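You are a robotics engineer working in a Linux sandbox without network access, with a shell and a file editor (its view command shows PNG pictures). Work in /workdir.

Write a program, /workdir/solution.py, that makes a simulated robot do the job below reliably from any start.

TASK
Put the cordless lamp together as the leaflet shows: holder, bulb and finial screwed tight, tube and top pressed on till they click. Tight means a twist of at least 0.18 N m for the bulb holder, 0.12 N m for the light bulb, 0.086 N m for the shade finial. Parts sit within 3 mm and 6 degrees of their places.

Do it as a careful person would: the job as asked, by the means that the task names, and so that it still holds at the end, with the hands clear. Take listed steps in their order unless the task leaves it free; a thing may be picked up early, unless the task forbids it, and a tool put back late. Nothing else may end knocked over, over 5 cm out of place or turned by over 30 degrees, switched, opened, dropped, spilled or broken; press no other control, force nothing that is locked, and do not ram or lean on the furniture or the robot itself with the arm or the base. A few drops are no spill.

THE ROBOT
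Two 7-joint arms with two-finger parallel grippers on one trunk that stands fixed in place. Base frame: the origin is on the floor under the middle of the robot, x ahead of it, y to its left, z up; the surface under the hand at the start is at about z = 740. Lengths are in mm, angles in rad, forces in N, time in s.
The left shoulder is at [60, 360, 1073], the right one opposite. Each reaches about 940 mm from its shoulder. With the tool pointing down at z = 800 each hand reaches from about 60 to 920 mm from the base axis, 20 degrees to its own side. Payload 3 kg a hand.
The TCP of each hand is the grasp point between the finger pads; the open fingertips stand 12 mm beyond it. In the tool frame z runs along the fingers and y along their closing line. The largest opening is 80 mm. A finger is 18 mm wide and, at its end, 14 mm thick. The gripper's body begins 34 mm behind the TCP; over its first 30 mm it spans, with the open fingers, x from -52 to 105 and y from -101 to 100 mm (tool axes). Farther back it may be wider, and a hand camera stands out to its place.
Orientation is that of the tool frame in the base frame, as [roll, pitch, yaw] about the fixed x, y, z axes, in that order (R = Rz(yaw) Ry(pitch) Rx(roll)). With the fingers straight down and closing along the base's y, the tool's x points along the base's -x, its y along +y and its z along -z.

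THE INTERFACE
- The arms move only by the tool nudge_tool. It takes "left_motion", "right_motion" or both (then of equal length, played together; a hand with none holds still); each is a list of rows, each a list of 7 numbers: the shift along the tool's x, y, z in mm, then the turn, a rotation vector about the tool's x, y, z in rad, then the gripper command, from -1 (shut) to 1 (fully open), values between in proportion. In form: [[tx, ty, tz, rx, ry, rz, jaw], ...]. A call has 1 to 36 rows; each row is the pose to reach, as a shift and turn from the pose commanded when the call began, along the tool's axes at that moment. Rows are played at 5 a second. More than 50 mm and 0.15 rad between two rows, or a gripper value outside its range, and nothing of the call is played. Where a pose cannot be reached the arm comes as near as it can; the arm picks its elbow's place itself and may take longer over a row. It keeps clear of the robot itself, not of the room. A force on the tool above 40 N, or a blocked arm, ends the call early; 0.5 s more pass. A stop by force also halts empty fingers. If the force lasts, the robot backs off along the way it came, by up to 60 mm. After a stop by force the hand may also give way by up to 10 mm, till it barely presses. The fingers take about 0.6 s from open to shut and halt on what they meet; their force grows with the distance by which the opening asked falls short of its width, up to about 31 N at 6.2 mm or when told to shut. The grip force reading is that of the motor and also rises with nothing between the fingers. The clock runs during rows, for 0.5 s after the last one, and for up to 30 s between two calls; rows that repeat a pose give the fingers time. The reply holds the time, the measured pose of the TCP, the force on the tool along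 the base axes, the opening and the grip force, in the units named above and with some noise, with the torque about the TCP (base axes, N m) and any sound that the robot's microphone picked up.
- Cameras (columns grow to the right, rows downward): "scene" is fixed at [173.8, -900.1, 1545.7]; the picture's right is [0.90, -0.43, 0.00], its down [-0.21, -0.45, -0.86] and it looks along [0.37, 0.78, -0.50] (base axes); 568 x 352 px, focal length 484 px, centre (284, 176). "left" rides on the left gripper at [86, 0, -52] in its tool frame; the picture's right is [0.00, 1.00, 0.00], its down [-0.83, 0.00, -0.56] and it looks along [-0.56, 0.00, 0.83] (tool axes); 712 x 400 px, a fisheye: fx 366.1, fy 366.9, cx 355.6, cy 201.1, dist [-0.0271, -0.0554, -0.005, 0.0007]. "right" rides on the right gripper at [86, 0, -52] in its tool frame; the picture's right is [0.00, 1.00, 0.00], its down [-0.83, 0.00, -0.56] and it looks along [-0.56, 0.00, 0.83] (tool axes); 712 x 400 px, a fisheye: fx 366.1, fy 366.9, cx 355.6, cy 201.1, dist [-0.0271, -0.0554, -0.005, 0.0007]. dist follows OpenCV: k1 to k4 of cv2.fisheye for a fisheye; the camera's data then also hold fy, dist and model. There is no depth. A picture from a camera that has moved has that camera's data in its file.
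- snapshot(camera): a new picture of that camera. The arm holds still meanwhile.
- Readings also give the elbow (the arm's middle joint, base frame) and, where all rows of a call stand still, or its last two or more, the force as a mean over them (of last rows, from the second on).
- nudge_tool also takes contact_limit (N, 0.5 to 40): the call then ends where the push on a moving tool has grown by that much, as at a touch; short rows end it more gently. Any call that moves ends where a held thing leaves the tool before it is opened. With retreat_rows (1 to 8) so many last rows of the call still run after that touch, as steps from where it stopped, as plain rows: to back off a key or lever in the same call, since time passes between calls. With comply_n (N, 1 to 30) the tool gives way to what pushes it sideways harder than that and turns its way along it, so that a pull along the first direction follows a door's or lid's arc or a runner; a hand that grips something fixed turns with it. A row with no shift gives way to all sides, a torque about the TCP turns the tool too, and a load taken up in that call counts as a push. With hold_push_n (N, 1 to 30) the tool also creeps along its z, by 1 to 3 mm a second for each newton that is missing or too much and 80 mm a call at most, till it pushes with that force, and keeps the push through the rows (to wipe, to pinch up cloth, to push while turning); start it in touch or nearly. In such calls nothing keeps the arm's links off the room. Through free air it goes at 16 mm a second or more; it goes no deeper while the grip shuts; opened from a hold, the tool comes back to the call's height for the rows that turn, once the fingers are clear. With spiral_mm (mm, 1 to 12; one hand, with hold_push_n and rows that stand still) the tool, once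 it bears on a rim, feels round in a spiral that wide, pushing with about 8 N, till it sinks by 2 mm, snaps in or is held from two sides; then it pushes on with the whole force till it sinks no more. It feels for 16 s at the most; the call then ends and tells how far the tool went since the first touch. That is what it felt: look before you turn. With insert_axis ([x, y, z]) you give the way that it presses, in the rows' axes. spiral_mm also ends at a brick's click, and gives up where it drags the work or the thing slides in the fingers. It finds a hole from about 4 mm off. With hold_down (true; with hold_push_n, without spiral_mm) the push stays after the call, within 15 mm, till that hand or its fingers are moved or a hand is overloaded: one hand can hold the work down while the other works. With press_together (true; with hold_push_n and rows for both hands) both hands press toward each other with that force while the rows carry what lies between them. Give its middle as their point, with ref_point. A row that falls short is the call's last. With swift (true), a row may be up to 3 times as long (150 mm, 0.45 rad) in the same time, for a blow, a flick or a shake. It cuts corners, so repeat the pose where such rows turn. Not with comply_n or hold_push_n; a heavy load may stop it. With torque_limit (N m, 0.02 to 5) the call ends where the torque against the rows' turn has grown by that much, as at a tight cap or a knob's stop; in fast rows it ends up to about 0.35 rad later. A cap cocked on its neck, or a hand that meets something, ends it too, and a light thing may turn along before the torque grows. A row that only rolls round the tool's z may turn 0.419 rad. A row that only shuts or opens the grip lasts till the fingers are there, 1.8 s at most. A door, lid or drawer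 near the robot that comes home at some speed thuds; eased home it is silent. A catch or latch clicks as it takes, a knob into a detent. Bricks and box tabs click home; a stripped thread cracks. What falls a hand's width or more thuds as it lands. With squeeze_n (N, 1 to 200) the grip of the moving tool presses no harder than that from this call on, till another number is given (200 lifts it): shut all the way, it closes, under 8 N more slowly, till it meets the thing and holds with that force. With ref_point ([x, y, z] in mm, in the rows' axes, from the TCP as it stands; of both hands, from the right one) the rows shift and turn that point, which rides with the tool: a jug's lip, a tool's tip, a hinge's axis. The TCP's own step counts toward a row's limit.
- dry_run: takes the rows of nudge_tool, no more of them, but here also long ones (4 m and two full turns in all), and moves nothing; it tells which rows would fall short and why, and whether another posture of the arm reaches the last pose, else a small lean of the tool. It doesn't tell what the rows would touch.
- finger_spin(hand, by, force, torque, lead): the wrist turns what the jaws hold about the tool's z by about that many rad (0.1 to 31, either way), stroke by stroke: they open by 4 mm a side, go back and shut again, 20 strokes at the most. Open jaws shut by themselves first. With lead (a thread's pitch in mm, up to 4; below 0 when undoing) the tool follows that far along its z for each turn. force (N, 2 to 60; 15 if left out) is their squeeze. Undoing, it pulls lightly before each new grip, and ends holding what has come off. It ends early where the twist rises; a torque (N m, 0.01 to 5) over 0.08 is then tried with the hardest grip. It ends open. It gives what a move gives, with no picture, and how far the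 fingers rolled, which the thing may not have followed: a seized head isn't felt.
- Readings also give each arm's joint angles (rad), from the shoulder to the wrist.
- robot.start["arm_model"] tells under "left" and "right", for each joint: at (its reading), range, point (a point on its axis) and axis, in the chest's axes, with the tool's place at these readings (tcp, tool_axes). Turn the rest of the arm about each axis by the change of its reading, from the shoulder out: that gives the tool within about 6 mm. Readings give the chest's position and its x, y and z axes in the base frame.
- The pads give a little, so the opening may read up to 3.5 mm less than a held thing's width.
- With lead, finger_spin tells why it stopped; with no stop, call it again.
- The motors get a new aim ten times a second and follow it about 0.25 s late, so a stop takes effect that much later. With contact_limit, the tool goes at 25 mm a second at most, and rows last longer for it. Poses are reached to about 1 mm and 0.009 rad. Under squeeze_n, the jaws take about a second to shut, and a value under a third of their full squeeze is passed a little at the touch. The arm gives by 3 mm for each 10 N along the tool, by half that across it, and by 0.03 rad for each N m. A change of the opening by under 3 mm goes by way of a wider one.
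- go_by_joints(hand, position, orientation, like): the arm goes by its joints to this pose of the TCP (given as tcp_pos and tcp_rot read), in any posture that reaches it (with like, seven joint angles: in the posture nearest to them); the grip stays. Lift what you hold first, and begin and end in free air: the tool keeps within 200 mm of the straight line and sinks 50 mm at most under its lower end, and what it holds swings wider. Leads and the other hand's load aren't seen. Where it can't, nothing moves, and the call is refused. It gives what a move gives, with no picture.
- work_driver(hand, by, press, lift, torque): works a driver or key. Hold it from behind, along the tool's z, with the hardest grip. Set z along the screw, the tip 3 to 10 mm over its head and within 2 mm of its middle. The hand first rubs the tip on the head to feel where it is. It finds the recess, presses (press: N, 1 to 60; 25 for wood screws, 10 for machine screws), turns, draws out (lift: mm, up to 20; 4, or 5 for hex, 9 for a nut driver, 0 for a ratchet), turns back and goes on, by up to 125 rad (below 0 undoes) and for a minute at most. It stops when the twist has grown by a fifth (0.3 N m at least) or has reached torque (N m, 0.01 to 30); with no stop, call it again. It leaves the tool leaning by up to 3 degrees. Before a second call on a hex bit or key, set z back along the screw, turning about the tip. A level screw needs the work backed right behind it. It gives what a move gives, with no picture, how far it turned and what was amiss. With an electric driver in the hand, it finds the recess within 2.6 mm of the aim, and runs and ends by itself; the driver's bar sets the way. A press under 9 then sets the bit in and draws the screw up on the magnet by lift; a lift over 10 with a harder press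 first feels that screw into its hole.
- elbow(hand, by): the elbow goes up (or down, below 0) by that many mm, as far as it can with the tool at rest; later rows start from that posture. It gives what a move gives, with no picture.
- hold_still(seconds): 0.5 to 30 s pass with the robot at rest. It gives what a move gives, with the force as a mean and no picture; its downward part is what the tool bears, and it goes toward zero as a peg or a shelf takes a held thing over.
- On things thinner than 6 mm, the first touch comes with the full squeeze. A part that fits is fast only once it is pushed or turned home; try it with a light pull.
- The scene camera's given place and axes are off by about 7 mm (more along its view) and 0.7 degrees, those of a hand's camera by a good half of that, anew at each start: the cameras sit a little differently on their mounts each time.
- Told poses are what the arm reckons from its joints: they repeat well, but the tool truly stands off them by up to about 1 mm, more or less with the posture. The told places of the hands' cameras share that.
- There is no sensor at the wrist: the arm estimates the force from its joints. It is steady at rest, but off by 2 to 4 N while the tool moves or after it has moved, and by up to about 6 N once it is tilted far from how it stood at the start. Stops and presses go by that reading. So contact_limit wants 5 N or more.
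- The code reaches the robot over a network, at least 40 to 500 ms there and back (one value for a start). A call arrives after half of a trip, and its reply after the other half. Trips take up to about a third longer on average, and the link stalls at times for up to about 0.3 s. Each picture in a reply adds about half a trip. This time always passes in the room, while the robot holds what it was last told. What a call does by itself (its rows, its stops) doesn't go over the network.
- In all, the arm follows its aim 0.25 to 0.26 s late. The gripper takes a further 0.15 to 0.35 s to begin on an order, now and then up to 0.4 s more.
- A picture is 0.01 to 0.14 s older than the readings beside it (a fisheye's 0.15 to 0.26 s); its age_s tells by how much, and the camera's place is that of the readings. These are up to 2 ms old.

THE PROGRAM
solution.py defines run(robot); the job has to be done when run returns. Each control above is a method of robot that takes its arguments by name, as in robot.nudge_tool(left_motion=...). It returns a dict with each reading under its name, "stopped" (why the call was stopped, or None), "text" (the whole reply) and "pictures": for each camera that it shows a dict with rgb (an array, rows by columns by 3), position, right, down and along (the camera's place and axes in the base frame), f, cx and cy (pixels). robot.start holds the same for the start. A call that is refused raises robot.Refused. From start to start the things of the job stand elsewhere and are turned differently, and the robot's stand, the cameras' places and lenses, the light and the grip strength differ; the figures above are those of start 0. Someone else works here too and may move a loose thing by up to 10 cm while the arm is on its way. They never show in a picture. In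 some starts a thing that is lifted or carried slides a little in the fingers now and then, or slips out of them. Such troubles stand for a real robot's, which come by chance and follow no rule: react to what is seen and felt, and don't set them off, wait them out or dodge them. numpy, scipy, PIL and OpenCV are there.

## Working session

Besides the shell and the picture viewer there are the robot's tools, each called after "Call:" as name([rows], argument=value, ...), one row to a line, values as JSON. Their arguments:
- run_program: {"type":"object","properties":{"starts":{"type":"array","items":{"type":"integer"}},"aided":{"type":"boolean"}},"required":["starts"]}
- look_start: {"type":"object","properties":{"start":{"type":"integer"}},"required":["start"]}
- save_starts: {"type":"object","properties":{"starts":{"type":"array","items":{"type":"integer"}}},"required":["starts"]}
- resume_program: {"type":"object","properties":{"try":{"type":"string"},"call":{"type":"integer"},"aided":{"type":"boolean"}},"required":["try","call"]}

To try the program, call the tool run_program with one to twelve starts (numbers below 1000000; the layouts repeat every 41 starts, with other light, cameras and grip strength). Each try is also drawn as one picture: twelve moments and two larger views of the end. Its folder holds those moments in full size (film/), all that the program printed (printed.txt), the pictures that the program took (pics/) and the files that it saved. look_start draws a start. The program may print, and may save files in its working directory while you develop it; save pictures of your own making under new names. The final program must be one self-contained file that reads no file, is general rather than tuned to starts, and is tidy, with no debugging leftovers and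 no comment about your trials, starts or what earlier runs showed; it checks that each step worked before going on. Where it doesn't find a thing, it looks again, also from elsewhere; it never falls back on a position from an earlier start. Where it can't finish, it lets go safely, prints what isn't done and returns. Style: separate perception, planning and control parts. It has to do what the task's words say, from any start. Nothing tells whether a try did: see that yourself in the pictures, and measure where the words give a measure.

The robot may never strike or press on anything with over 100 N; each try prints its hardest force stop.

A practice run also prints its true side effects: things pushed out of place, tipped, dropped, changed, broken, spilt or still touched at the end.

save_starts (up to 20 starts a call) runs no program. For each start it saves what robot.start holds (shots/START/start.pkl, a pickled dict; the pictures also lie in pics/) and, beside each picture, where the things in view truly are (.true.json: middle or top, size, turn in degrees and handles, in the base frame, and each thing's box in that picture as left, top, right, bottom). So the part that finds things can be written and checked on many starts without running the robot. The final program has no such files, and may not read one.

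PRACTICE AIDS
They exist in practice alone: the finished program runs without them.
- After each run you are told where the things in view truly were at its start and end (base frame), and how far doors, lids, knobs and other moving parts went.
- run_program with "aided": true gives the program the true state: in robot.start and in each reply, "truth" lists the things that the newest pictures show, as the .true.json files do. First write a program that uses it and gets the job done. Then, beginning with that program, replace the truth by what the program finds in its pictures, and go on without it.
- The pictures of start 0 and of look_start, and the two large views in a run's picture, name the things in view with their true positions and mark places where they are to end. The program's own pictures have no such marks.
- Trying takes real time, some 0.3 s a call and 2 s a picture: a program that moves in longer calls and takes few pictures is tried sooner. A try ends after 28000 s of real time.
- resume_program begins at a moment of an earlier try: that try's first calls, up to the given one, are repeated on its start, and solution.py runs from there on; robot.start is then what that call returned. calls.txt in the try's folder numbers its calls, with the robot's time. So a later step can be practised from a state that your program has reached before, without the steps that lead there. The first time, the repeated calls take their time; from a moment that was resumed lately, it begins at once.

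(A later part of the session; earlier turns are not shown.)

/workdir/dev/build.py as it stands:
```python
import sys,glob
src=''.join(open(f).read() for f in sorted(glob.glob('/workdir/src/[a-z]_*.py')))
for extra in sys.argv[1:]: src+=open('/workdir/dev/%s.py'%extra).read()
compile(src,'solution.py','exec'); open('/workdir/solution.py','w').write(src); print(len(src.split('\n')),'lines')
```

Call:
run_program(starts=[61,62,63,65,66,68,70,71,94,95,96,97], aided=true)

```text
start 61: the program ran to its end; ended at 985 s after 379 calls; force stops 0; side effects: none; picture: runs/035_start61/film.png
truly, at the start (base frame, mm): seat disc middle [755.0, 175.0, 747.0], turned -14.0 degrees; pear vase middle [742.0, 268.0, 769.0], turned -82.0 degrees; spacer ring middle [440.0, 287.0, 745.0], turned -174.0 degrees; round bead middle [651.0, 171.0, 757.0], turned 15.0 degrees; gallery dish middle [707.0, 385.0, 747.0], turned 131.0 degrees; lamp shade middle [824.0, -294.0, 794.0], turned -21.0 degrees; bulb holder middle [422.0, 182.0, 756.0], turned 104.0 degrees; light bulb middle [790.0, 63.0, 770.0], turned -18.0 degrees; opal tube middle [749.0, -78.0, 785.0], turned -110.0 degrees; studded top middle [655.0, -292.0, 762.0], turned -59.0 degrees; shade finial middle [511.0, 77.0, 754.0], turned -127.0 degrees; espresso spoon middle [557.0, -537.0, 755.0], turned -90.0 degrees; espresso spoon middle [593.0, -537.0, 755.0], turned -90.0 degrees; espresso cup middle [660.0, -556.0, 768.0], turned -90.0 degrees; espresso cup middle [660.0, -450.0, 768.0], turned -90.0 degrees; sugar pot middle [743.0, -567.0, 762.0], turned -90.0 degrees
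truly, at the end (base frame, mm): seat disc middle [679.0, 50.0, 768.0], turned -13.0 degrees; pear vase middle [678.0, 51.0, 804.0], turned -103.0 degrees; spacer ring middle [679.0, 51.0, 838.0], turned 123.0 degrees; round bead middle [680.0, 50.0, 861.0], turned 33.0 degrees; lamp shade middle [679.0, 50.0, 946.0], turned 8.0 degrees; opal tube middle [679.0, 50.0, 927.0], turned -54.0 degrees; studded top middle [679.0, 50.0, 987.0], turned -28.0 degrees; shade finial middle [679.0, 50.0, 1014.0], turned -150.0 degrees; espresso spoon middle [557.0, -537.0, 755.0], turned -90.0 degrees; espresso spoon middle [593.0, -537.0, 755.0], turned -90.0 degrees; espresso cup middle [660.0, -450.0, 768.0], turned -90.0 degrees; espresso cup middle [660.0, -556.0, 768.0], turned -90.0 degrees
The lamp is together.

start 62: the program ran to its end; ended at 1257 s after 575 calls; force stops 0; side effects: none; picture: runs/035_start62/film.png
truly, at the start (base frame, mm): seat disc middle [535.0, 111.0, 747.0], turned -126.0 degrees; pear vase middle [479.0, 233.0, 769.0], turned -104.0 degrees; spacer ring middle [402.0, 292.0, 745.0], turned 92.0 degrees; round bead middle [586.0, 361.0, 757.0], turned -60.0 degrees; gallery dish middle [777.0, 498.0, 747.0], turned -16.0 degrees; lamp shade middle [694.0, -178.0, 794.0], turned -76.0 degrees; bulb holder middle [761.0, 203.0, 756.0], turned -174.0 degrees; light bulb middle [495.0, 33.0, 770.0], turned -19.0 degrees; opal tube middle [571.0, 266.0, 785.0], turned 104.0 degrees; studded top middle [444.0, 130.0, 762.0], turned 108.0 degrees; shade finial middle [778.0, -44.0, 754.0], turned -85.0 degrees; lamp foot middle [678.0, 100.0, 816.0], turned -90.0 degrees; leaflet middle [923.0, 103.0, 873.0],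 turned -87.0 degrees; espresso cup middle [660.0, -400.0, 768.0], turned -90.0 degrees
truly, at the end (base frame, mm): seat disc middle [678.0, 100.0, 768.0], turned -167.0 degrees; pear vase middle [678.0, 100.0, 804.0], turned 32.0 degrees; spacer ring middle [677.0, 101.0, 838.0], turned 83.0 degrees; round bead middle [678.0, 100.0, 861.0], turned 9.0 degrees; lamp shade middle [679.0, 100.0, 946.0], turned -41.0 degrees; opal tube middle [678.0, 100.0, 927.0], turned 92.0 degrees; studded top middle [678.0, 100.0, 987.0], turned 103.0 degrees; shade finial middle [678.0, 100.0, 1014.0], turned -139.0 degrees; espresso spoon middle [557.0, -487.0, 755.0], turned -90.0 degrees; espresso spoon middle [593.0, -487.0, 755.0], turned -90.0 degrees; espresso cup middle [660.0, -506.0, 768.0], turned -90.0 degrees; espresso cup middle [660.0, -400.0, 768.0], turned -90.0 degrees
The lamp is together.

start 63: the program ran to its end; ended at 995 s after 370 calls; force stops 0; side effects: none; picture: runs/035_start63/film.png
truly, at the start (base frame, mm): seat disc middle [681.0, 204.0, 747.0], turned 33.0 degrees; pear vase middle [800.0, 284.0, 769.0], turned 79.0 degrees; spacer ring middle [591.0, 247.0, 745.0], turned 50.0 degrees; round bead middle [699.0, 371.0, 757.0], turned -11.0 degrees; gallery dish middle [582.0, 140.0, 747.0], turned -70.0 degrees; lamp shade middle [785.0, -269.0, 794.0], turned 4.0 degrees; bulb holder middle [453.0, 287.0, 756.0], turned 2.0 degrees; light bulb middle [826.0, 170.0, 770.0], turned -31.0 degrees; opal tube middle [484.0, -97.0, 785.0], turned 64.0 degrees; studded top middle [578.0, -346.0, 762.0], turned -180.0 degrees; shade finial middle [593.0, -142.0, 754.0], turned 152.0 degrees; lamp foot middle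 [728.0, 50.0, 816.0], turned -90.0 degrees; espresso cup middle [710.0, -450.0, 768.0], turned -90.0 degrees
truly, at the end (base frame, mm): seat disc middle [728.0, 51.0, 768.0], turned 7.0 degrees; pear vase middle [728.0, 52.0, 804.0], turned 104.0 degrees; spacer ring middle [728.0, 50.0, 838.0], turned 66.0 degrees; round bead middle [729.0, 50.0, 861.0], turned -28.0 degrees; lamp shade middle [728.0, 51.0, 946.0], turned 29.0 degrees; opal tube middle [729.0, 51.0, 927.0], turned 86.0 degrees; studded top middle [729.0, 51.0, 987.0], turned -149.0 degrees; shade finial middle [729.0, 51.0, 1014.0], turned 66.0 degrees; espresso spoon middle [607.0, -537.0, 755.0], turned -90.0 degrees; espresso spoon middle [643.0, -537.0, 755.0], turned -90.0 degrees
The lamp is together.

start 65: the program ran to its end; ended at 908 s after 387 calls; force stops 0; side effects: none; picture: runs/035_start65/film.png
truly, at the start (base frame, mm): seat disc middle [618.0, 125.0, 747.0], turned -91.0 degrees; pear vase middle [524.0, 246.0, 769.0], turned 40.0 degrees; spacer ring middle [777.0, 266.0, 745.0], turned -173.0 degrees; round bead middle [553.0, -96.0, 757.0], turned -177.0 degrees; gallery dish middle [538.0, 6.0, 747.0], turned -60.0 degrees; lamp shade middle [690.0, -299.0, 794.0], turned -111.0 degrees; bulb holder middle [768.0, 100.0, 756.0], turned -160.0 degrees; light bulb middle [473.0, 117.0, 770.0], turned -113.0 degrees; opal tube middle [436.0, -334.0, 785.0], turned -89.0 degrees; studded top middle [404.0, -218.0, 762.0], turned -146.0 degrees; shade finial middle [785.0, -88.0, 754.0], turned -169.0 degrees; lamp foot middle [678.0, -50.0, 816.0], turned -90.0 degrees
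truly, at the end (base frame, mm): seat disc middle [678.0, -51.0, 768.0], turned -106.0 degrees; pear vase middle [678.0, -50.0, 804.0], turned -10.0 degrees; spacer ring middle [678.0, -51.0, 838.0], turned 160.0 degrees; round bead middle [677.0, -50.0, 861.0], turned 177.0 degrees; lamp shade middle [678.0, -50.0, 946.0], turned -90.0 degrees; opal tube middle [678.0, -50.0, 927.0], turned -67.0 degrees; studded top middle [678.0, -50.0, 987.0], turned -106.0 degrees; shade finial middle [678.0, -50.0, 1014.0], turned -131.0 degrees; espresso spoon middle [557.0, -637.0, 755.0], turned -90.0 degrees; espresso spoon middle [593.0, -637.0, 755.0], turned -90.0 degrees; espresso cup middle [660.0, -550.0, 768.0], turned -90.0 degrees
The lamp is together.

start 66: the program ran to its end; ended at 1026 s after 397 calls; force stops 0; side effects: none; picture: runs/035_start66/film.png
truly, at the start (base frame, mm): seat disc middle [547.0, 85.0, 747.0], turned 99.0 degrees; pear vase middle [467.0, 192.0, 769.0], turned -100.0 degrees; spacer ring middle [712.0, 176.0, 745.0], turned -179.0 degrees; round bead middle [693.0, 256.0, 757.0], turned -141.0 degrees; gallery dish middle [607.0, 256.0, 747.0], turned -175.0 degrees; lamp shade middle [726.0, -342.0, 794.0], turned -103.0 degrees; bulb holder middle [475.0, -28.0, 756.0], turned 85.0 degrees; light bulb middle [604.0, 166.0, 770.0], turned 70.0 degrees; opal tube middle [750.0, -172.0, 785.0], turned -155.0 degrees; studded top middle [649.0, -136.0, 762.0], turned -161.0 degrees; shade finial middle [534.0, 2.0, 754.0], turned -56.0 degrees; lamp foot middle [678.0, 0.0, 816.0], turned -90.0 degrees
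truly, at the end (base frame, mm): seat disc middle [679.0, 0.0, 768.0], turned 41.0 degrees; pear vase middle [678.0, 1.0, 804.0], turned -102.0 degrees; spacer ring middle [679.0, -1.0, 838.0], turned -175.0 degrees; round bead middle [678.0, -1.0, 861.0], turned -177.0 degrees; gallery dish middle [678.0, 0.0, 885.0], turned -135.0 degrees; lamp shade middle [679.0, 0.0, 946.0], turned -76.0 degrees; bulb holder middle [678.0, 0.0, 898.0], turned 106.0 degrees; light bulb middle [678.0, 0.0, 932.0], turned -118.0 degrees; opal tube middle [678.0, 0.0, 927.0], turned -156.0 degrees; studded top middle [678.0, 0.0, 987.0], turned -167.0 degrees; shade finial middle [678.0, 0.0, 1014.0], turned 13.0 degrees; espresso spoon middle [557.0, -587.0, 755.0], turned -90.0 degrees; espresso spoon middle [593.0, -587.0, 755.0], turned -90.0 degrees; espresso cup middle [660.0, -500.0, 768.0], turned -90.0 degrees; espresso cup middle [660.0, -606.0, 768.0], turned -90.0 degrees
The lamp is together.

start 68: the program ran to its end; ended at 909 s after 381 calls; force stops 0; side effects: none; picture: runs/035_start68/film.png
truly, at the start (base frame, mm): seat disc middle [705.0, 205.0, 747.0], turned 47.0 degrees; pear vase middle [872.0, 212.0, 769.0], turned 116.0 degrees; spacer ring middle [554.0, 201.0, 745.0], turned -79.0 degrees; round bead middle [765.0, 94.0, 757.0], turned 67.0 degrees; gallery dish middle [510.0, -12.0, 747.0], turned -175.0 degrees; lamp shade middle [662.0, -283.0, 794.0], turned -93.0 degrees; bulb holder middle [634.0, 102.0, 756.0], turned -167.0 degrees; light bulb middle [417.0, -204.0, 770.0], turned -95.0 degrees; opal tube middle [558.0, -440.0, 785.0], turned 171.0 degrees; studded top middle [452.0, -111.0, 762.0], turned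 89.0 degrees; shade finial middle [442.0, -257.0, 754.0], turned -119.0 degrees; lamp foot middle [678.0, -50.0, 816.0], turned -90.0 degrees; leaflet middle [918.0, -65.0, 873.0], turned -92.0 degrees; espresso cup middle [660.0, -550.0, 768.0], turned -90.0 degrees; sugar pot lid middle [743.0, -582.0, 753.0], turned -90.0 degrees
truly, at the end (base frame, mm): seat disc middle [678.0, -50.0, 768.0], turned 37.0 degrees; pear vase middle [678.0, -51.0, 804.0], turned 138.0 degrees; spacer ring middle [679.0, -51.0, 838.0], turned -96.0 degrees; round bead middle [679.0, -51.0, 861.0], turned 39.0 degrees; lamp shade middle [679.0, -50.0, 946.0], turned -75.0 degrees; opal tube middle [678.0, -50.0, 927.0], turned 177.0 degrees; studded top middle [678.0, -50.0, 987.0], turned 105.0 degrees; shade finial middle [678.0, -50.0, 1014.0], turned -65.0 degrees; espresso spoon middle [557.0, -637.0, 755.0], turned -90.0 degrees; espresso spoon middle [593.0, -637.0, 755.0], turned -90.0 degrees; espresso cup middle [660.0, -550.0, 768.0], turned -90.0 degrees
The lamp is together.

start 70: the program ran to its end; ended at 1166 s after 524 calls; force stops 0; side effects: none; picture: runs/035_start70/film.png
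truly, at the start (base frame, mm): seat disc middle [667.0, 304.0, 747.0], turned -143.0 degrees; pear vase middle [431.0, 264.0, 769.0], turned 141.0 degrees; spacer ring middle [877.0, 336.0, 745.0], turned -60.0 degrees; round bead middle [439.0, 2.0, 757.0], turned -153.0 degrees; gallery dish middle [524.0, 53.0, 747.0], turned 153.0 degrees; lamp shade middle [672.0, -331.0, 794.0], turned -3.0 degrees; bulb holder middle [756.0, 413.0, 756.0], turned 33.0 degrees; light bulb middle [693.0, 119.0, 770.0], turned 38.0 degrees; opal tube middle [567.0, -34.0, 785.0], turned -166.0 degrees; studded top middle [495.0, -170.0, 762.0], turned 103.0 degrees; shade finial middle [535.0, -245.0, 754.0], turned 114.0 degrees; lamp foot middle [678.0, 0.0, 816.0], turned -90.0 degrees
truly, at the end (base frame, mm): seat disc middle [678.0, -1.0, 768.0], turned 149.0 degrees; pear vase middle [678.0, 0.0, 804.0], turned 119.0 degrees; spacer ring middle [677.0, 0.0, 838.0], turned -110.0 degrees; round bead middle [678.0, 0.0, 861.0], turned -138.0 degrees; gallery dish middle [678.0, 0.0, 885.0], turned -176.0 degrees; lamp shade middle [678.0, 1.0, 946.0], turned 23.0 degrees; bulb holder middle [678.0, 0.0, 898.0], turned 127.0 degrees; light bulb middle [678.0, 0.0, 932.0], turned -90.0 degrees; opal tube middle [678.0, 0.0, 927.0], turned -154.0 degrees; studded top middle [678.0, 0.0, 987.0], turned 94.0 degrees; shade finial middle [678.0, 0.0, 1014.0], turned 87.0 degrees; espresso spoon middle [557.0, -587.0, 755.0], turned -90.0 degrees; espresso spoon middle [593.0, -587.0, 755.0], turned -90.0 degrees; espresso cup middle [660.0, -500.0, 768.0], turned -90.0 degrees; espresso cup middle [660.0, -606.0, 768.0], turned -90.0 degrees
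The lamp is together.

start 71: the program ran to its end; ended at 896 s after 349 calls; force stops 0; side effects: none; picture: runs/035_start71/film.png
truly, at the start (base frame, mm): seat disc middle [795.0, 498.0, 747.0], turned -124.0 degrees; pear vase middle [672.0, 459.0, 769.0], turned -35.0 degrees; spacer ring middle [518.0, 267.0, 745.0], turned -116.0 degrees; round bead middle [563.0, 355.0, 757.0], turned 76.0 degrees; gallery dish middle [512.0, 521.0, 747.0], turned 133.0 degrees; lamp shade middle [753.0, -164.0, 794.0], turned -125.0 degrees; bulb holder middle [676.0, 329.0, 756.0], turned -118.0 degrees; light bulb middle [518.0, -68.0, 770.0], turned 71.0 degrees; opal tube middle [695.0, 8.0, 785.0], turned -158.0 degrees; studded top middle [491.0, 195.0, 762.0], turned -89.0 degrees; shade finial middle [417.0, -70.0, 754.0], turned 119.0 degrees; lamp foot middle [678.0, 150.0, 816.0], turned -90.0 degrees; espresso cup middle [660.0, -350.0, 768.0], turned -90.0 degrees; leaflet middle [868.0, 207.0, 873.0], turned -89.0 degrees
truly, at the end (base frame, mm): seat disc middle [679.0, 150.0, 768.0], turned -80.0 degrees; pear vase middle [678.0, 150.0, 804.0], turned -63.0 degrees; spacer ring middle [678.0, 150.0, 838.0], turned -163.0 degrees; round bead middle [678.0, 151.0, 861.0], turned 56.0 degrees; gallery dish middle [679.0, 150.0, 885.0], turned 93.0 degrees; lamp shade middle [679.0, 150.0, 946.0], turned -102.0 degrees; opal tube middle [679.0, 150.0, 927.0], turned -148.0 degrees; studded top middle [679.0, 150.0, 987.0], turned -88.0 degrees; shade finial middle [679.0, 150.0, 1014.0], turned 133.0 degrees; espresso spoon middle [557.0, -437.0, 755.0], turned -90.0 degrees; espresso spoon middle [593.0, -437.0,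 755.0], turned -90.0 degrees; espresso cup middle [660.0, -456.0, 768.0], turned -90.0 degrees; espresso cup middle [660.0, -350.0, 768.0], turned -90.0 degrees
The lamp is together.

start 94: the program ran to its end; ended at 1039 s after 424 calls; force stops 0; side effects: none; picture: runs/035_start94/film.png
truly, at the start (base frame, mm): seat disc middle [591.0, 86.0, 747.0], turned 99.0 degrees; pear vase middle [705.0, 235.0, 769.0], turned -126.0 degrees; spacer ring middle [579.0, 461.0, 745.0], turned -50.0 degrees; round bead middle [812.0, -43.0, 757.0], turned 41.0 degrees; gallery dish middle [601.0, 285.0, 747.0], turned -12.0 degrees; lamp shade middle [927.0, -242.0, 794.0], turned -7.0 degrees; bulb holder middle [625.0, 360.0, 756.0], turned -110.0 degrees; light bulb middle [841.0, 195.0, 770.0], turned -67.0 degrees; opal tube middle [821.0, 269.0, 785.0], turned 6.0 degrees; studded top middle [467.0, -10.0, 762.0], turned 73.0 degrees; shade finial middle [712.0, -47.0, 754.0], turned -165.0 degrees; espresso spoon middle [607.0, -487.0, 755.0], turned -90.0 degrees; espresso spoon middle [643.0, -487.0, 755.0], turned -90.0 degrees; espresso cup middle [710.0, -506.0, 768.0], turned -90.0 degrees; espresso cup middle [710.0, -400.0, 768.0], turned -90.0 degrees
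truly, at the end (base frame, mm): seat disc middle [729.0, 100.0, 768.0], turned 123.0 degrees; pear vase middle [728.0, 100.0, 804.0], turned -133.0 degrees; spacer ring middle [729.0, 99.0, 838.0], turned -38.0 degrees; round bead middle [729.0, 100.0, 861.0], turned 37.0 degrees; lamp shade middle [730.0, 100.0, 946.0], turned -54.0 degrees; opal tube middle [729.0, 100.0, 927.0], turned 6.0 degrees; studded top middle [729.0, 100.0, 987.0], turned 94.0 degrees; shade finial middle [729.0, 100.0, 1014.0], turned 70.0 degrees; espresso spoon middle [607.0, -487.0, 755.0], turned -90.0 degrees; espresso spoon middle [643.0, -487.0, 755.0], turned -90.0 degrees
The lamp is together.

start 95: the program ran to its end; ended at 954 s after 380 calls; force stops 0; side effects: none; picture: runs/035_start95/film.png
truly, at the start (base frame, mm): seat disc middle [481.0, -127.0, 747.0], turned 140.0 degrees; pear vase middle [554.0, 226.0, 769.0], turned 123.0 degrees; spacer ring middle [841.0, 282.0, 745.0], turned 31.0 degrees; round bead middle [604.0, 108.0, 757.0], turned -61.0 degrees; gallery dish middle [650.0, 355.0, 747.0], turned -22.0 degrees; lamp shade middle [709.0, -347.0, 794.0], turned 144.0 degrees; bulb holder middle [643.0, 209.0, 756.0], turned -72.0 degrees; light bulb middle [495.0, -208.0, 770.0], turned 139.0 degrees; opal tube middle [650.0, -173.0, 785.0], turned 6.0 degrees; studded top middle [427.0, -376.0, 762.0], turned -108.0 degrees; shade finial middle [389.0, -206.0, 754.0], turned -97.0 degrees; lamp foot middle [678.0, -50.0, 816.0], turned -90.0 degrees; leaflet middle [937.0, -50.0, 873.0], turned -90.0 degrees
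truly, at the end (base frame, mm): seat disc middle [679.0, -50.0, 768.0], turned 170.0 degrees; pear vase middle [680.0, -50.0, 804.0], turned 118.0 degrees; spacer ring middle [679.0, -51.0, 838.0], turned 32.0 degrees; round bead middle [679.0, -50.0, 861.0], turned -82.0 degrees; lamp shade middle [680.0, -50.0, 946.0], turned 170.0 degrees; opal tube middle [679.0, -50.0, 927.0], turned -30.0 degrees; studded top middle [679.0, -50.0, 987.0], turned -79.0 degrees; shade finial middle [679.0, -50.0, 1014.0], turned -67.0 degrees; espresso spoon middle [557.0, -637.0, 755.0], turned -90.0 degrees; espresso spoon middle [593.0, -637.0, 755.0], turned -90.0 degrees; espresso cup middle [660.0, -550.0, 768.0], turned -90.0 degrees
The lamp is together.

start 96: the program ran to its end; ended at 997 s after 346 calls; force stops 0; side effects: none; picture: runs/035_start96/film.png
truly, at the start (base frame, mm): seat disc middle [691.0, 304.0, 747.0], turned 61.0 degrees; pear vase middle [617.0, 582.0, 769.0], turned 115.0 degrees; spacer ring middle [591.0, 439.0, 745.0], turned -138.0 degrees; round bead middle [666.0, 414.0, 757.0], turned -74.0 degrees; gallery dish middle [496.0, 373.0, 747.0], turned 13.0 degrees; lamp shade middle [712.0, -151.0, 794.0], turned -168.0 degrees; bulb holder middle [618.0, 313.0, 756.0], turned 25.0 degrees; light bulb middle [662.0, 14.0, 770.0], turned 73.0 degrees; opal tube middle [489.0, 275.0, 785.0], turned -156.0 degrees; studded top middle [438.0, -32.0, 762.0], turned -78.0 degrees; shade finial middle [484.0, -166.0, 754.0], turned 117.0 degrees; lamp foot middle [678.0, 150.0, 816.0], turned -90.0 degrees
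truly, at the end (base frame, mm): seat disc middle [678.0, 150.0, 768.0], turned 63.0 degrees; pear vase middle [677.0, 150.0, 804.0], turned 75.0 degrees; spacer ring middle [678.0, 150.0, 838.0], turned -150.0 degrees; round bead middle [678.0, 150.0, 861.0], turned -114.0 degrees; lamp shade middle [677.0, 150.0, 946.0], turned -146.0 degrees; opal tube middle [678.0, 150.0, 927.0], turned -164.0 degrees; studded top middle [678.0, 150.0, 987.0], turned -81.0 degrees; shade finial middle [678.0, 150.0, 1014.0], turned 132.0 degrees; espresso spoon middle [557.0, -437.0, 755.0], turned -90.0 degrees; espresso spoon middle [593.0, -437.0, 755.0], turned -90.0 degrees; espresso cup middle [660.0, -456.0, 768.0], turned -90.0 degrees; espresso cup middle [660.0, -350.0, 768.0], turned -90.0 degrees
The lamp is together.

start 97: the program ran to its end; ended at 907 s after 352 calls; force stops 0; side effects: none; picture: runs/035_start97/film.png
truly, at the start (base frame, mm): seat disc middle [471.0, 56.0, 747.0], turned 55.0 degrees; pear vase middle [637.0, 232.0, 769.0], turned 97.0 degrees; spacer ring middle [553.0, 308.0, 745.0], turned -65.0 degrees; round bead middle [690.0, 426.0, 757.0], turned 178.0 degrees; gallery dish middle [831.0, 332.0, 747.0], turned -60.0 degrees; lamp shade middle [707.0, -258.0, 794.0], turned -71.0 degrees; bulb holder middle [636.0, 348.0, 756.0], turned -74.0 degrees; light bulb middle [527.0, -21.0, 770.0], turned 44.0 degrees; opal tube middle [710.0, -79.0, 785.0], turned 96.0 degrees; studded top middle [542.0, -223.0, 762.0], turned 87.0 degrees; shade finial middle [519.0, -147.0, 754.0], turned 137.0 degrees; lamp foot middle [678.0, 50.0, 816.0], turned -90.0 degrees; espresso cup middle [660.0, -450.0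, 768.0], turned -90.0 degrees; sugar pot lid middle [743.0, -482.0, 753.0], turned -90.0 degrees; espresso spoon middle [593.0, -537.0, 755.0], turned -90.0 degrees; espresso spoon middle [557.0, -537.0, 755.0], turned -90.0 degrees
truly, at the end (base frame, mm): seat disc middle [678.0, 51.0, 768.0], turned 80.0 degrees; pear vase middle [679.0, 51.0, 804.0], turned 112.0 degrees; spacer ring middle [679.0, 50.0, 838.0], turned -116.0 degrees; round bead middle [679.0, 50.0, 861.0], turned 145.0 degrees; gallery dish middle [679.0, 50.0, 885.0], turned -25.0 degrees; lamp shade middle [678.0, 50.0, 946.0], turned -46.0 degrees; opal tube middle [679.0, 50.0, 927.0], turned 61.0 degrees; studded top middle [679.0, 50.0, 987.0], turned 96.0 degrees; shade finial middle [679.0, 50.0, 1014.0], turned 116.0 degrees; espresso spoon middle [557.0, -537.0, 755.0], turned -90.0 degrees; espresso spoon middle [593.0, -537.0, 755.0], turned -90.0 degrees; espresso cup middle [660.0, -450.0, 768.0], turned -90.0 degrees; espresso cup middle [660.0, -556.0, 768.0], turned -90.0 degrees
The lamp is together.
```

```bash
cd /workdir; python3 dev/brief.py 035 2>&1 | cut -c1-260 | head -120
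```

```text
== 035_start61
    disc(l c2.8 t8) bulb(l c4.4 t-8 shift) vase(l c0.0) ring(l c0.8 t8) bead(l c0.3) dish(l c0.0) [search#158]
   !! #164 ! install Setback the gallery dish was not where it had been
    dish(l c0.0) holder(l c0.4) bulb(l c0.0) tube(r c0.2) top(r c0.0) shade(r c0.1) finial(l c0.1) | end 984.4 s elbow y 410 j3 0.69 swings 17
== 035_start62
    disc(l c1.2 t8) vase(l c0.5) [search#79]
   !! #129 ! install Slipped the pear vase has slipped out
    vase(l c26.8 t-32 shift) [search#155] vase(l c0.0) ring(l c0.7 t8) bead(l c0.8) dish(l c0.0) holder(l c0.3)
   !! #288 ! install Setback the bulb holder has slid in the fingers
    holder(l c0.0)
   !! #307 ! install Setback the bulb holder has slid in the fingers
    holder(l c0.0) [spiral#325] bulb(l c0.0) tube(l c0.0) top(l c0.2) [search#408]
   !! #422 ! install Slipped the studded top has slipped out
    top(l c25.6 t52 shift) [search#441] top(l c0.0) shade(r c3.0 shift) finial(r c4.4 t-8 shift) shade(l c0.0) finial(l c0.0) | end 1256.6 s elbow y 412 j3 0.73 swings 38
== 035_start63
    disc(l c0.1) vase(l c0.2) ring(l c0.1) bead(l c0.0) [search#120]
   !! #126 ! install Slipped the round bead has slipped out
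    bead(l c0.0) dish(l c0.0) holder(l c0.4) [spiral#194] bulb(l c1.0) tube(l c0.0) top(r c1.0) shade(r c0.7 t-8) finial(l c2.0) | end 995.0 s elbow y 371 j3 0.63 swings 16
== 035_start65
    disc(r c0.1) finial(r c4.2 shift) vase(l c0.2) ring(l c0.0) bead(l c1.1 t-8) dish(l c0.1) holder(l c0.1) bulb(l c0.0) tube(r c0.1) top(l c0.0) shade(r c0.0) finial(l c0.0) | end 907.7 s elbow y 378 j3 0.63 swings 21
== 035_start66
    disc(r c0.5) vase(l c0.2) ring(l c0.4) bead(l c0.1) dish(l c0.6) holder(r c0.2)
   !! #197 ! install Setback the bulb holder has slid in the fingers
    holder(r c0.1) bulb(l c0.0) tube(r c0.4) top(r c3.9) shade(r c0.0) finial(r c4.4 t-8 shift) finial(r c0.0) | end 1025.9 s elbow y 378 j3 0.61 swings 16
== 035_start68
    disc(l c0.3) vase(l c3.5 t-16) ring(l c0.0) bead(l c0.2) dish(r c0.0) holder(l c0.0) bulb(l c0.0) tube(r c0.1) top(l c0.0) shade(r c0.0) finial(l c0.1) | end 908.6 s elbow y 376 j3 0.61 swings 21
== 035_start70
    disc(l c0.0) [search#48]
   !! #54 ! install Setback the seat disc was not where it had been
    disc(l c0.4) vase(l c0.5) ring(l c1.8 t-16) [search#119]
   !! #125 ! install Slipped the spacer ring has slipped out
    ring(l c1.9 t-16) bead(r c0.1) dish(l c0.4) holder(l c0.0) [search#225]
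   !! #237 ! install Slipped the bulb holder has slipped out
    holder(l c13.2 t-24 shift) [search#251]
   !! #295 ! install Slipped the bulb holder has slipped out
    holder(l c58.6 t48 shift) [search#312] holder(l c14.8 t44 shift) [search#334] holder(l c0.0) bulb(l c0.3) tube(r c0.1) top(r c0.5) shade(r c0.0) finial(r c0.1) | end 1166.3 s elbow y 424 j3 0.7 swings 25
== 035_start71
    disc(l c2.5 t8) vase(l c0.0) ring(l c0.7) bead(l c0.0) dish(l c0.1) holder(l c0.0) bulb(l c0.1) tube(l c0.4) top(l c0.2) shade(r c1.5 t-16) finial(l c0.0) | end 896.0 s elbow y 420 j3 0.68 swings 17
== 035_start94
    disc(l c0.2) vase(l c0.3) ring(l c0.1) bead(r c2.1 t-16) dish(l c0.4) holder(l c0.0) tube(l c3.2 shift) bulb(l c4.5 t-8 shift) bulb(l c0.0) tube(l c0.0) top(l c0.0) shade(r c7.9 t-30 shift) shade(l c0.0) finial(r c5.6 t-8 shift) finial(l c0.0) | end 1038.8
== 035_start95
    disc(l c0.9) vase(l c0.0) ring(l c0.8 t-8) bead(r c0.0) dish(l c0.0) [search#166]
   !! #172 ! install Slipped the gallery dish has slipped out
    dish(l c0.1) holder(l c0.0) bulb(r c0.1) tube(r c0.4) top(r c0.8) shade(r c0.0) finial(l c0.0) | end 954.0 s elbow y 374 j3 0.62 swings 19
== 035_start96
    disc(l c0.4) vase(l c0.0) ring(l c0.3) bead(l c0.0) dish(l c1.0) holder(l c0.2) [spiral#176] bulb(l c0.3) tube(l c0.0) top(l c0.1) shade(r c1.5 t-16) finial(l c0.0) | end 997.1 s elbow y 410 j3 0.64 swings 15
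== 035_start97
    disc(l c0.2) vase(l c0.1) ring(l c0.1) bead(l c0.2) dish(l c0.8) holder(l c0.0) bulb(l c0.1) tube(r c0.8) top(l c0.3) shade(r c0.0) finial(r c0.4) | end 906.5 s elbow y 372 j3 0.64 swings 19
```

```bash
cd /workdir; python3 dev/build.py; rm -rf src_036; cp -r src src_036; awk 'length>120' solution.py | wc -l; python3 dev/unused.py; grep -nE "open\(|pickle|truth|print\(" solution.py; md5sum solution.py
```

```text
1854 lines
0
1849:        print("The lamp is together.")
1851:        print(f"Not done: {', '.join(part.name for part in ORDER if part not in job.done)} ({trouble}).")
19bf4ec5c2be78f0801f452dc176ddc0  solution.py
```

Call:
run_program(starts=[31,32,33,34,35,36,37,38,39,40])

```text
start 31: the program ran to its end; ended at 991 s after 478 calls; force stops 0; side effects: none; picture: runs/036_start31/film.png
truly, at the start (base frame, mm): seat disc middle [495.0, 211.0, 747.0], turned -104.0 degrees; pear vase middle [673.0, 219.0, 769.0], turned -100.0 degrees; spacer ring middle [570.0, 347.0, 745.0], turned 14.0 degrees; round bead middle [547.0, 48.0, 757.0], turned -30.0 degrees; gallery dish middle [766.0, 166.0, 747.0], turned 124.0 degrees; lamp shade middle [750.0, -214.0, 794.0], turned -11.0 degrees; bulb holder middle [738.0, 365.0, 756.0], turned -78.0 degrees; light bulb middle [617.0, 123.0, 770.0], turned 126.0 degrees; opal tube middle [550.0, -381.0, 785.0], turned 71.0 degrees; studded top middle [535.0, -60.0, 762.0], turned -93.0 degrees; shade finial middle [836.0, -36.0, 754.0], turned -131.0 degrees; lamp foot middle [728.0, 0.0, 816.0], turned -90.0 degrees; espresso cup middle [710.0, -500.0, 768.0], turned -90.0 degrees
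truly, at the end (base frame, mm): seat disc middle [728.0, 2.0, 768.0], turned -113.0 degrees; pear vase middle [728.0, 2.0, 804.0], turned -145.0 degrees; spacer ring middle [728.0, 2.0, 838.0], turned -12.0 degrees; round bead middle [727.0, 2.0, 861.0], turned -42.0 degrees; gallery dish middle [727.0, 2.0, 885.0], turned 111.0 degrees; lamp shade middle [728.0, 2.0, 946.0], turned 6.0 degrees; opal tube middle [727.0, 2.0, 927.0], turned 102.0 degrees; studded top middle [727.0, 2.0, 987.0], turned -80.0 degrees; shade finial middle [836.0, -36.0, 754.0], turned -131.0 degrees; espresso spoon middle [607.0, -587.0, 755.0], turned -90.0 degrees; espresso spoon middle [643.0, -587.0, 755.0], turned -90.0 degrees
Not done: shade finial (no arm can take the shade finial).

start 32: the program ran to its end; ended at 1041 s after 398 calls; force stops 0; side effects: none; picture: runs/036_start32/film.png
truly, at the start (base frame, mm): seat disc middle [677.0, 278.0, 747.0], turned -132.0 degrees; pear vase middle [839.0, 74.0, 769.0], turned 75.0 degrees; spacer ring middle [576.0, 15.0, 745.0], turned -44.0 degrees; round bead middle [722.0, 431.0, 757.0], turned -25.0 degrees; gallery dish middle [548.0, 142.0, 747.0], turned -25.0 degrees; lamp shade middle [832.0, -335.0, 794.0], turned 15.0 degrees; bulb holder middle [925.0, 322.0, 756.0], turned -106.0 degrees; light bulb middle [534.0, -194.0, 770.0], turned -76.0 degrees; opal tube middle [683.0, 116.0, 785.0], turned -82.0 degrees; studded top middle [552.0, -97.0, 762.0], turned -20.0 degrees; shade finial middle [584.0, -325.0, 754.0], turned 173.0 degrees; lamp foot middle [728.0, 0.0, 816.0], turned -90.0 degrees
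truly, at the end (base frame, mm): seat disc middle [727.0, 0.0, 768.0], turned -154.0 degrees; pear vase middle [728.0, 0.0, 804.0], turned 49.0 degrees; spacer ring middle [728.0, 0.0, 838.0], turned -52.0 degrees; round bead middle [728.0, 1.0, 861.0], turned -61.0 degrees; gallery dish middle [728.0, 0.0, 885.0], turned -31.0 degrees; lamp shade middle [728.0, 1.0, 946.0], turned 39.0 degrees; opal tube middle [728.0, 0.0, 927.0], turned -59.0 degrees; studded top middle [728.0, 0.0, 987.0], turned -21.0 degrees; shade finial middle [728.0, 0.0, 1014.0], turned -179.0 degrees; espresso spoon middle [607.0, -587.0, 755.0], turned -90.0 degrees; espresso spoon middle [643.0, -587.0, 755.0], turned -90.0 degrees
The lamp is together.

start 33: the program ran to its end; ended at 964 s after 420 calls; force stops 0; side effects: none; picture: runs/036_start33/film.png
truly, at the start (base frame, mm): seat disc middle [590.0, 425.0, 747.0], turned -61.0 degrees; pear vase middle [796.0, 422.0, 769.0], turned -77.0 degrees; spacer ring middle [777.0, 174.0, 745.0], turned 124.0 degrees; round bead middle [794.0, 97.0, 757.0], turned 18.0 degrees; gallery dish middle [843.0, 339.0, 747.0], turned 5.0 degrees; lamp shade middle [803.0, -314.0, 794.0], turned 176.0 degrees; bulb holder middle [653.0, 295.0, 756.0], turned -171.0 degrees; light bulb middle [607.0, 213.0, 770.0], turned -170.0 degrees; opal tube middle [377.0, -70.0, 785.0], turned 23.0 degrees; studded top middle [498.0, 118.0, 762.0], turned 70.0 degrees; shade finial middle [478.0, -165.0, 754.0], turned 158.0 degrees; lamp foot middle [678.0, 50.0, 816.0], turned -90.0 degrees
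truly, at the end (base frame, mm): seat disc middle [678.0, 49.0, 768.0], turned -109.0 degrees; pear vase middle [678.0, 48.0, 804.0], turned -79.0 degrees; spacer ring middle [678.0, 49.0, 838.0], turned 117.0 degrees; round bead middle [679.0, 49.0, 861.0], turned 10.0 degrees; lamp shade middle [679.0, 49.0, 946.0], turned -155.0 degrees; opal tube middle [678.0, 49.0, 927.0], turned 49.0 degrees; studded top middle [678.0, 49.0, 987.0], turned 71.0 degrees; shade finial middle [678.0, 49.0, 1014.0], turned -148.0 degrees; espresso spoon middle [557.0, -537.0, 755.0], turned -90.0 degrees; espresso spoon middle [593.0, -537.0, 755.0], turned -90.0 degrees; espresso cup middle [660.0, -450.0, 768.0], turned -90.0 degrees; espresso cup middle [660.0, -556.0, 768.0], turned -90.0 degrees
The lamp is together.

start 34: the program ran to its end; ended at 1070 s after 376 calls; force stops 0; side effects: none; picture: runs/036_start34/film.png
truly, at the start (base frame, mm): seat disc middle [680.0, 427.0, 747.0], turned -174.0 degrees; pear vase middle [489.0, 314.0, 769.0], turned -7.0 degrees; spacer ring middle [844.0, 227.0, 745.0], turned -91.0 degrees; round bead middle [733.0, 328.0, 757.0], turned -68.0 degrees; gallery dish middle [605.0, 217.0, 747.0], turned 79.0 degrees; lamp shade middle [645.0, -164.0, 794.0], turned 179.0 degrees; bulb holder middle [818.0, 509.0, 756.0], turned -13.0 degrees; light bulb middle [673.0, 40.0, 770.0], turned 159.0 degrees; opal tube middle [808.0, 4.0, 785.0], turned 9.0 degrees; studded top middle [536.0, 64.0, 762.0], turned -92.0 degrees; shade finial middle [733.0, -37.0, 754.0], turned -44.0 degrees; espresso cup middle [710.0, -350.0, 768.0], turned -90.0 degrees; lamp foot middle [728.0, 150.0, 816.0], turned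 -90.0 degrees; espresso spoon middle [607.0, -437.0, 755.0], turned -90.0 degrees; espresso spoon middle [643.0, -437.0, 755.0], turned -90.0 degrees
truly, at the end (base frame, mm): seat disc middle [728.0, 149.0, 768.0], turned -153.0 degrees; pear vase middle [729.0, 150.0, 804.0], turned -9.0 degrees; spacer ring middle [728.0, 150.0, 838.0], turned -99.0 degrees; round bead middle [729.0, 150.0, 861.0], turned -84.0 degrees; lamp shade middle [728.0, 151.0, 946.0], turned -157.0 degrees; opal tube middle [727.0, 150.0, 927.0], turned 109.0 degrees; studded top middle [727.0, 150.0, 987.0], turned -78.0 degrees; shade finial middle [727.0, 150.0, 1014.0], turned -120.0 degrees; espresso spoon middle [607.0, -437.0, 755.0], turned -90.0 degrees; espresso spoon middle [643.0, -437.0, 755.0], turned -90.0 degrees
The lamp is together.

start 35: the program ran to its end; ended at 1131 s after 462 calls; force stops 0; side effects: none; picture: runs/036_start35/film.png
truly, at the start (base frame, mm): seat disc middle [533.0, -23.0, 747.0], turned 41.0 degrees; pear vase middle [821.0, 442.0, 769.0], turned 91.0 degrees; spacer ring middle [679.0, 244.0, 745.0], turned 26.0 degrees; round bead middle [744.0, 164.0, 757.0], turned 91.0 degrees; gallery dish middle [649.0, 77.0, 747.0], turned -108.0 degrees; lamp shade middle [885.0, -292.0, 794.0], turned 102.0 degrees; bulb holder middle [789.0, 228.0, 756.0], turned -100.0 degrees; light bulb middle [634.0, -315.0, 770.0], turned -153.0 degrees; opal tube middle [813.0, -117.0, 785.0], turned 142.0 degrees; studded top middle [723.0, -238.0, 762.0], turned -132.0 degrees; shade finial middle [765.0, -49.0, 754.0], turned 39.0 degrees; lamp foot middle [778.0, 50.0, 816.0], turned -90.0 degrees; espresso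 cup middle [760.0, -450.0, 768.0], turned -90.0 degrees
truly, at the end (base frame, mm): seat disc middle [758.0, 63.0, 768.0], turned 57.0 degrees; pear vase middle [758.0, 63.0, 804.0], turned 62.0 degrees; spacer ring middle [758.0, 63.0, 838.0], turned 43.0 degrees; round bead middle [758.0, 62.0, 861.0], turned 144.0 degrees; lamp shade middle [758.0, 62.0, 946.0], turned 128.0 degrees; opal tube middle [758.0, 63.0, 927.0], turned 116.0 degrees; studded top middle [758.0, 63.0, 987.0], turned -60.0 degrees; shade finial middle [758.0, 63.0, 1014.0], turned 83.0 degrees; espresso spoon middle [657.0, -537.0, 755.0], turned -90.0 degrees
The lamp is together.

start 36: the program ran to its end; ended at 501 s after 334 calls; force stops 0; side effects: none; picture: runs/036_start36/film.png
truly, at the start (base frame, mm): seat disc middle [649.0, 118.0, 747.0], turned 16.0 degrees; pear vase middle [809.0, 163.0, 769.0], turned 27.0 degrees; spacer ring middle [649.0, 265.0, 745.0], turned -75.0 degrees; round bead middle [931.0, 272.0, 757.0], turned 69.0 degrees; gallery dish middle [501.0, 250.0, 747.0], turned -160.0 degrees; lamp shade middle [752.0, -344.0, 794.0], turned 180.0 degrees; bulb holder middle [578.0, 87.0, 756.0], turned -121.0 degrees; light bulb middle [747.0, -192.0, 770.0], turned 47.0 degrees; opal tube middle [819.0, 76.0, 785.0], turned 94.0 degrees; studded top middle [588.0, -30.0, 762.0], turned -15.0 degrees; shade finial middle [532.0, -252.0, 754.0], turned 47.0 degrees; lamp foot middle [728.0, -50.0, 816.0], turned -90.0 degrees
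truly, at the end (base frame, mm): seat disc middle [729.0, -50.0, 768.0], turned -2.0 degrees; pear vase middle [728.0, -50.0, 804.0], turned 51.0 degrees; spacer ring middle [729.0, -50.0, 838.0], turned 41.0 degrees; round bead middle [931.0, 272.0, 757.0], turned 69.0 degrees; gallery dish middle [501.0, 250.0, 747.0], turned -160.0 degrees; lamp shade middle [752.0, -344.0, 794.0], turned 180.0 degrees; bulb holder middle [578.0, 87.0, 756.0], turned -121.0 degrees; light bulb middle [747.0, -192.0, 770.0], turned 47.0 degrees; opal tube middle [819.0, 76.0, 785.0], turned 94.0 degrees; studded top middle [588.0, -30.0, 762.0], turned -15.0 degrees; shade finial middle [532.0, -252.0, 754.0], turned 47.0 degrees; espresso spoon middle [607.0, -637.0, 755.0], turned -90.0 degrees; espresso spoon middle [643.0, -637.0, 755.0], turned -90.0 degrees
Not done: round bead, gallery dish, bulb holder, light bulb, opal tube, studded top, lamp shade, shade finial (no arm can take the round bead).

start 37: the program ran to its end; ended at 1131 s after 463 calls; force stops 0; side effects: none; picture: runs/036_start37/film.png
truly, at the start (base frame, mm): seat disc middle [493.0, 94.0, 747.0], turned -98.0 degrees; pear vase middle [694.0, 236.0, 769.0], turned -175.0 degrees; spacer ring middle [558.0, 403.0, 745.0], turned 118.0 degrees; round bead middle [689.0, 377.0, 757.0], turned 121.0 degrees; gallery dish middle [712.0, 559.0, 747.0], turned 114.0 degrees; lamp shade middle [809.0, -227.0, 794.0], turned -4.0 degrees; bulb holder middle [447.0, 195.0, 756.0], turned 67.0 degrees; light bulb middle [730.0, -46.0, 770.0], turned 39.0 degrees; opal tube middle [527.0, 181.0, 785.0], turned 116.0 degrees; studded top middle [434.0, -140.0, 762.0], turned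 -170.0 degrees; shade finial middle [635.0, -278.0, 754.0], turned 169.0 degrees; lamp foot middle [678.0, 100.0, 816.0], turned -90.0 degrees
truly, at the end (base frame, mm): seat disc middle [678.0, 99.0, 768.0], turned -141.0 degrees; pear vase middle [679.0, 100.0, 804.0], turned -141.0 degrees; spacer ring middle [679.0, 100.0, 838.0], turned 88.0 degrees; round bead middle [679.0, 99.0, 861.0], turned 95.0 degrees; gallery dish middle [679.0, 99.0, 885.0], turned 33.0 degrees; lamp shade middle [678.0, 98.0, 946.0], turned 22.0 degrees; opal tube middle [679.0, 99.0, 927.0], turned 114.0 degrees; studded top middle [679.0, 99.0, 987.0], turned -79.0 degrees; shade finial middle [679.0, 99.0, 1014.0], turned -147.0 degrees; espresso spoon middle [557.0, -487.0, 755.0], turned -90.0 degrees; espresso spoon middle [593.0, -487.0, 755.0], turned -90.0 degrees; espresso cup middle [660.0, -506.0, 768.0], turned -90.0 degrees; espresso cup middle [660.0, -400.0, 768.0], turned -90.0 degrees
The lamp is together.

start 38: the program ran to its end; ended at 1038 s after 385 calls; force stops 0; side effects: none; picture: runs/036_start38/film.png
truly, at the start (base frame, mm): seat disc middle [734.0, 466.0, 747.0], turned 67.0 degrees; pear vase middle [874.0, 310.0, 769.0], turned -85.0 degrees; spacer ring middle [772.0, 148.0, 745.0], turned -90.0 degrees; round bead middle [855.0, 177.0, 757.0], turned 120.0 degrees; gallery dish middle [673.0, 317.0, 747.0], turned -91.0 degrees; lamp shade middle [824.0, -282.0, 794.0], turned 92.0 degrees; bulb holder middle [580.0, 270.0, 756.0], turned -115.0 degrees; light bulb middle [707.0, 221.0, 770.0], turned 139.0 degrees; opal tube middle [630.0, -3.0, 785.0], turned -126.0 degrees; studded top middle [613.0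, -192.0, 762.0], turned 121.0 degrees; shade finial middle [598.0, -273.0, 754.0], turned -27.0 degrees; espresso cup middle [760.0, -450.0, 768.0], turned -90.0 degrees; lamp foot middle [778.0, 50.0, 816.0], turned -90.0 degrees; espresso spoon middle [657.0, -537.0, 755.0], turned -90.0 degrees; espresso spoon middle [693.0, -537.0, 755.0], turned -90.0 degrees
truly, at the end (base frame, mm): seat disc middle [739.0, 42.0, 768.0], turned 31.0 degrees; pear vase middle [739.0, 42.0, 804.0], turned -109.0 degrees; spacer ring middle [740.0, 42.0, 838.0], turned -27.0 degrees; round bead middle [739.0, 42.0, 861.0], turned 90.0 degrees; lamp shade middle [739.0, 43.0, 946.0], turned 117.0 degrees; opal tube middle [739.0, 42.0, 927.0], turned -164.0 degrees; studded top middle [739.0, 42.0, 987.0], turned 168.0 degrees; shade finial middle [739.0, 42.0, 1014.0], turned -4.0 degrees; espresso spoon middle [657.0, -537.0, 755.0], turned -90.0 degrees
The lamp is together.

start 39: the program ran to its end; ended at 1302 s after 589 calls; force stops 0; side effects: none; picture: runs/036_start39/film.png
truly, at the start (base frame, mm): seat disc middle [525.0, 115.0, 747.0], turned 71.0 degrees; pear vase middle [699.0, 338.0, 769.0], turned -151.0 degrees; spacer ring middle [761.0, 452.0, 745.0], turned -114.0 degrees; round bead middle [725.0, 37.0, 757.0], turned -83.0 degrees; gallery dish middle [619.0, 583.0, 747.0], turned -63.0 degrees; lamp shade middle [724.0, -136.0, 794.0], turned -1.0 degrees; bulb holder middle [790.0, 144.0, 756.0], turned 146.0 degrees; light bulb middle [800.0, 10.0, 770.0], turned 170.0 degrees; opal tube middle [585.0, -262.0, 785.0], turned 177.0 degrees; studded top middle [652.0, 14.0, 762.0], turned -171.0 degrees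; shade finial middle [572.0, -65.0, 754.0], turned 143.0 degrees; lamp foot middle [678.0, 150.0, 816.0], turned -90.0 degrees
truly, at the end (base frame, mm): seat disc middle [678.0, 150.0, 768.0], turned 112.0 degrees; pear vase middle [677.0, 150.0, 804.0], turned -164.0 degrees; spacer ring middle [678.0, 150.0, 838.0], turned -129.0 degrees; round bead middle [679.0, 149.0, 861.0], turned -81.0 degrees; lamp shade middle [678.0, 149.0, 946.0], turned 47.0 degrees; opal tube middle [678.0, 150.0, 927.0], turned -97.0 degrees; studded top middle [678.0, 150.0, 987.0], turned -76.0 degrees; shade finial middle [678.0, 150.0, 1014.0], turned -107.0 degrees; espresso spoon middle [557.0, -437.0, 755.0], turned -90.0 degrees; espresso spoon middle [593.0, -437.0, 755.0], turned -90.0 degrees; espresso cup middle [660.0, -456.0, 768.0], turned -90.0 degrees; espresso cup middle [660.0, -350.0, 768.0], turned -90.0 degrees
The lamp is together.

start 40: the program ran to its end; ended at 912 s after 364 calls; force stops 0; side effects: none; picture: runs/036_start40/film.png
truly, at the start (base frame, mm): seat disc middle [553.0, 49.0, 747.0], turned 103.0 degrees; pear vase middle [748.0, 97.0, 769.0], turned 96.0 degrees; spacer ring middle [744.0, 276.0, 745.0], turned 91.0 degrees; round bead middle [568.0, -25.0, 757.0], turned -18.0 degrees; gallery dish middle [622.0, 229.0, 747.0], turned -7.0 degrees; lamp shade middle [769.0, -390.0, 794.0], turned 104.0 degrees; bulb holder middle [839.0, 168.0, 756.0], turned 126.0 degrees; light bulb middle [597.0, -260.0, 770.0], turned 152.0 degrees; opal tube middle [792.0, -207.0, 785.0], turned -113.0 degrees; studded top middle [566.0, -123.0, 762.0], turned 87.0 degrees; shade finial middle [691.0, -210.0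, 754.0], turned -3.0 degrees; lamp foot middle [728.0, -50.0, 816.0], turned -90.0 degrees; leaflet middle [987.0, -50.0, 873.0], turned -90.0 degrees
truly, at the end (base frame, mm): seat disc middle [728.0, -51.0, 768.0], turned 72.0 degrees; pear vase middle [727.0, -51.0, 804.0], turned 70.0 degrees; spacer ring middle [728.0, -52.0, 838.0], turned 65.0 degrees; round bead middle [727.0, -51.0, 861.0], turned -44.0 degrees; lamp shade middle [727.0, -51.0, 946.0], turned 133.0 degrees; bulb holder middle [728.0, -51.0, 898.0], turned 11.0 degrees; studded top middle [727.0, -51.0, 987.0], turned 146.0 degrees; shade finial middle [727.0, -51.0, 1014.0], turned -96.0 degrees; espresso spoon middle [607.0, -637.0, 755.0], turned -90.0 degrees; espresso spoon middle [643.0, -637.0, 755.0], turned -90.0 degrees
The lamp is together.
```

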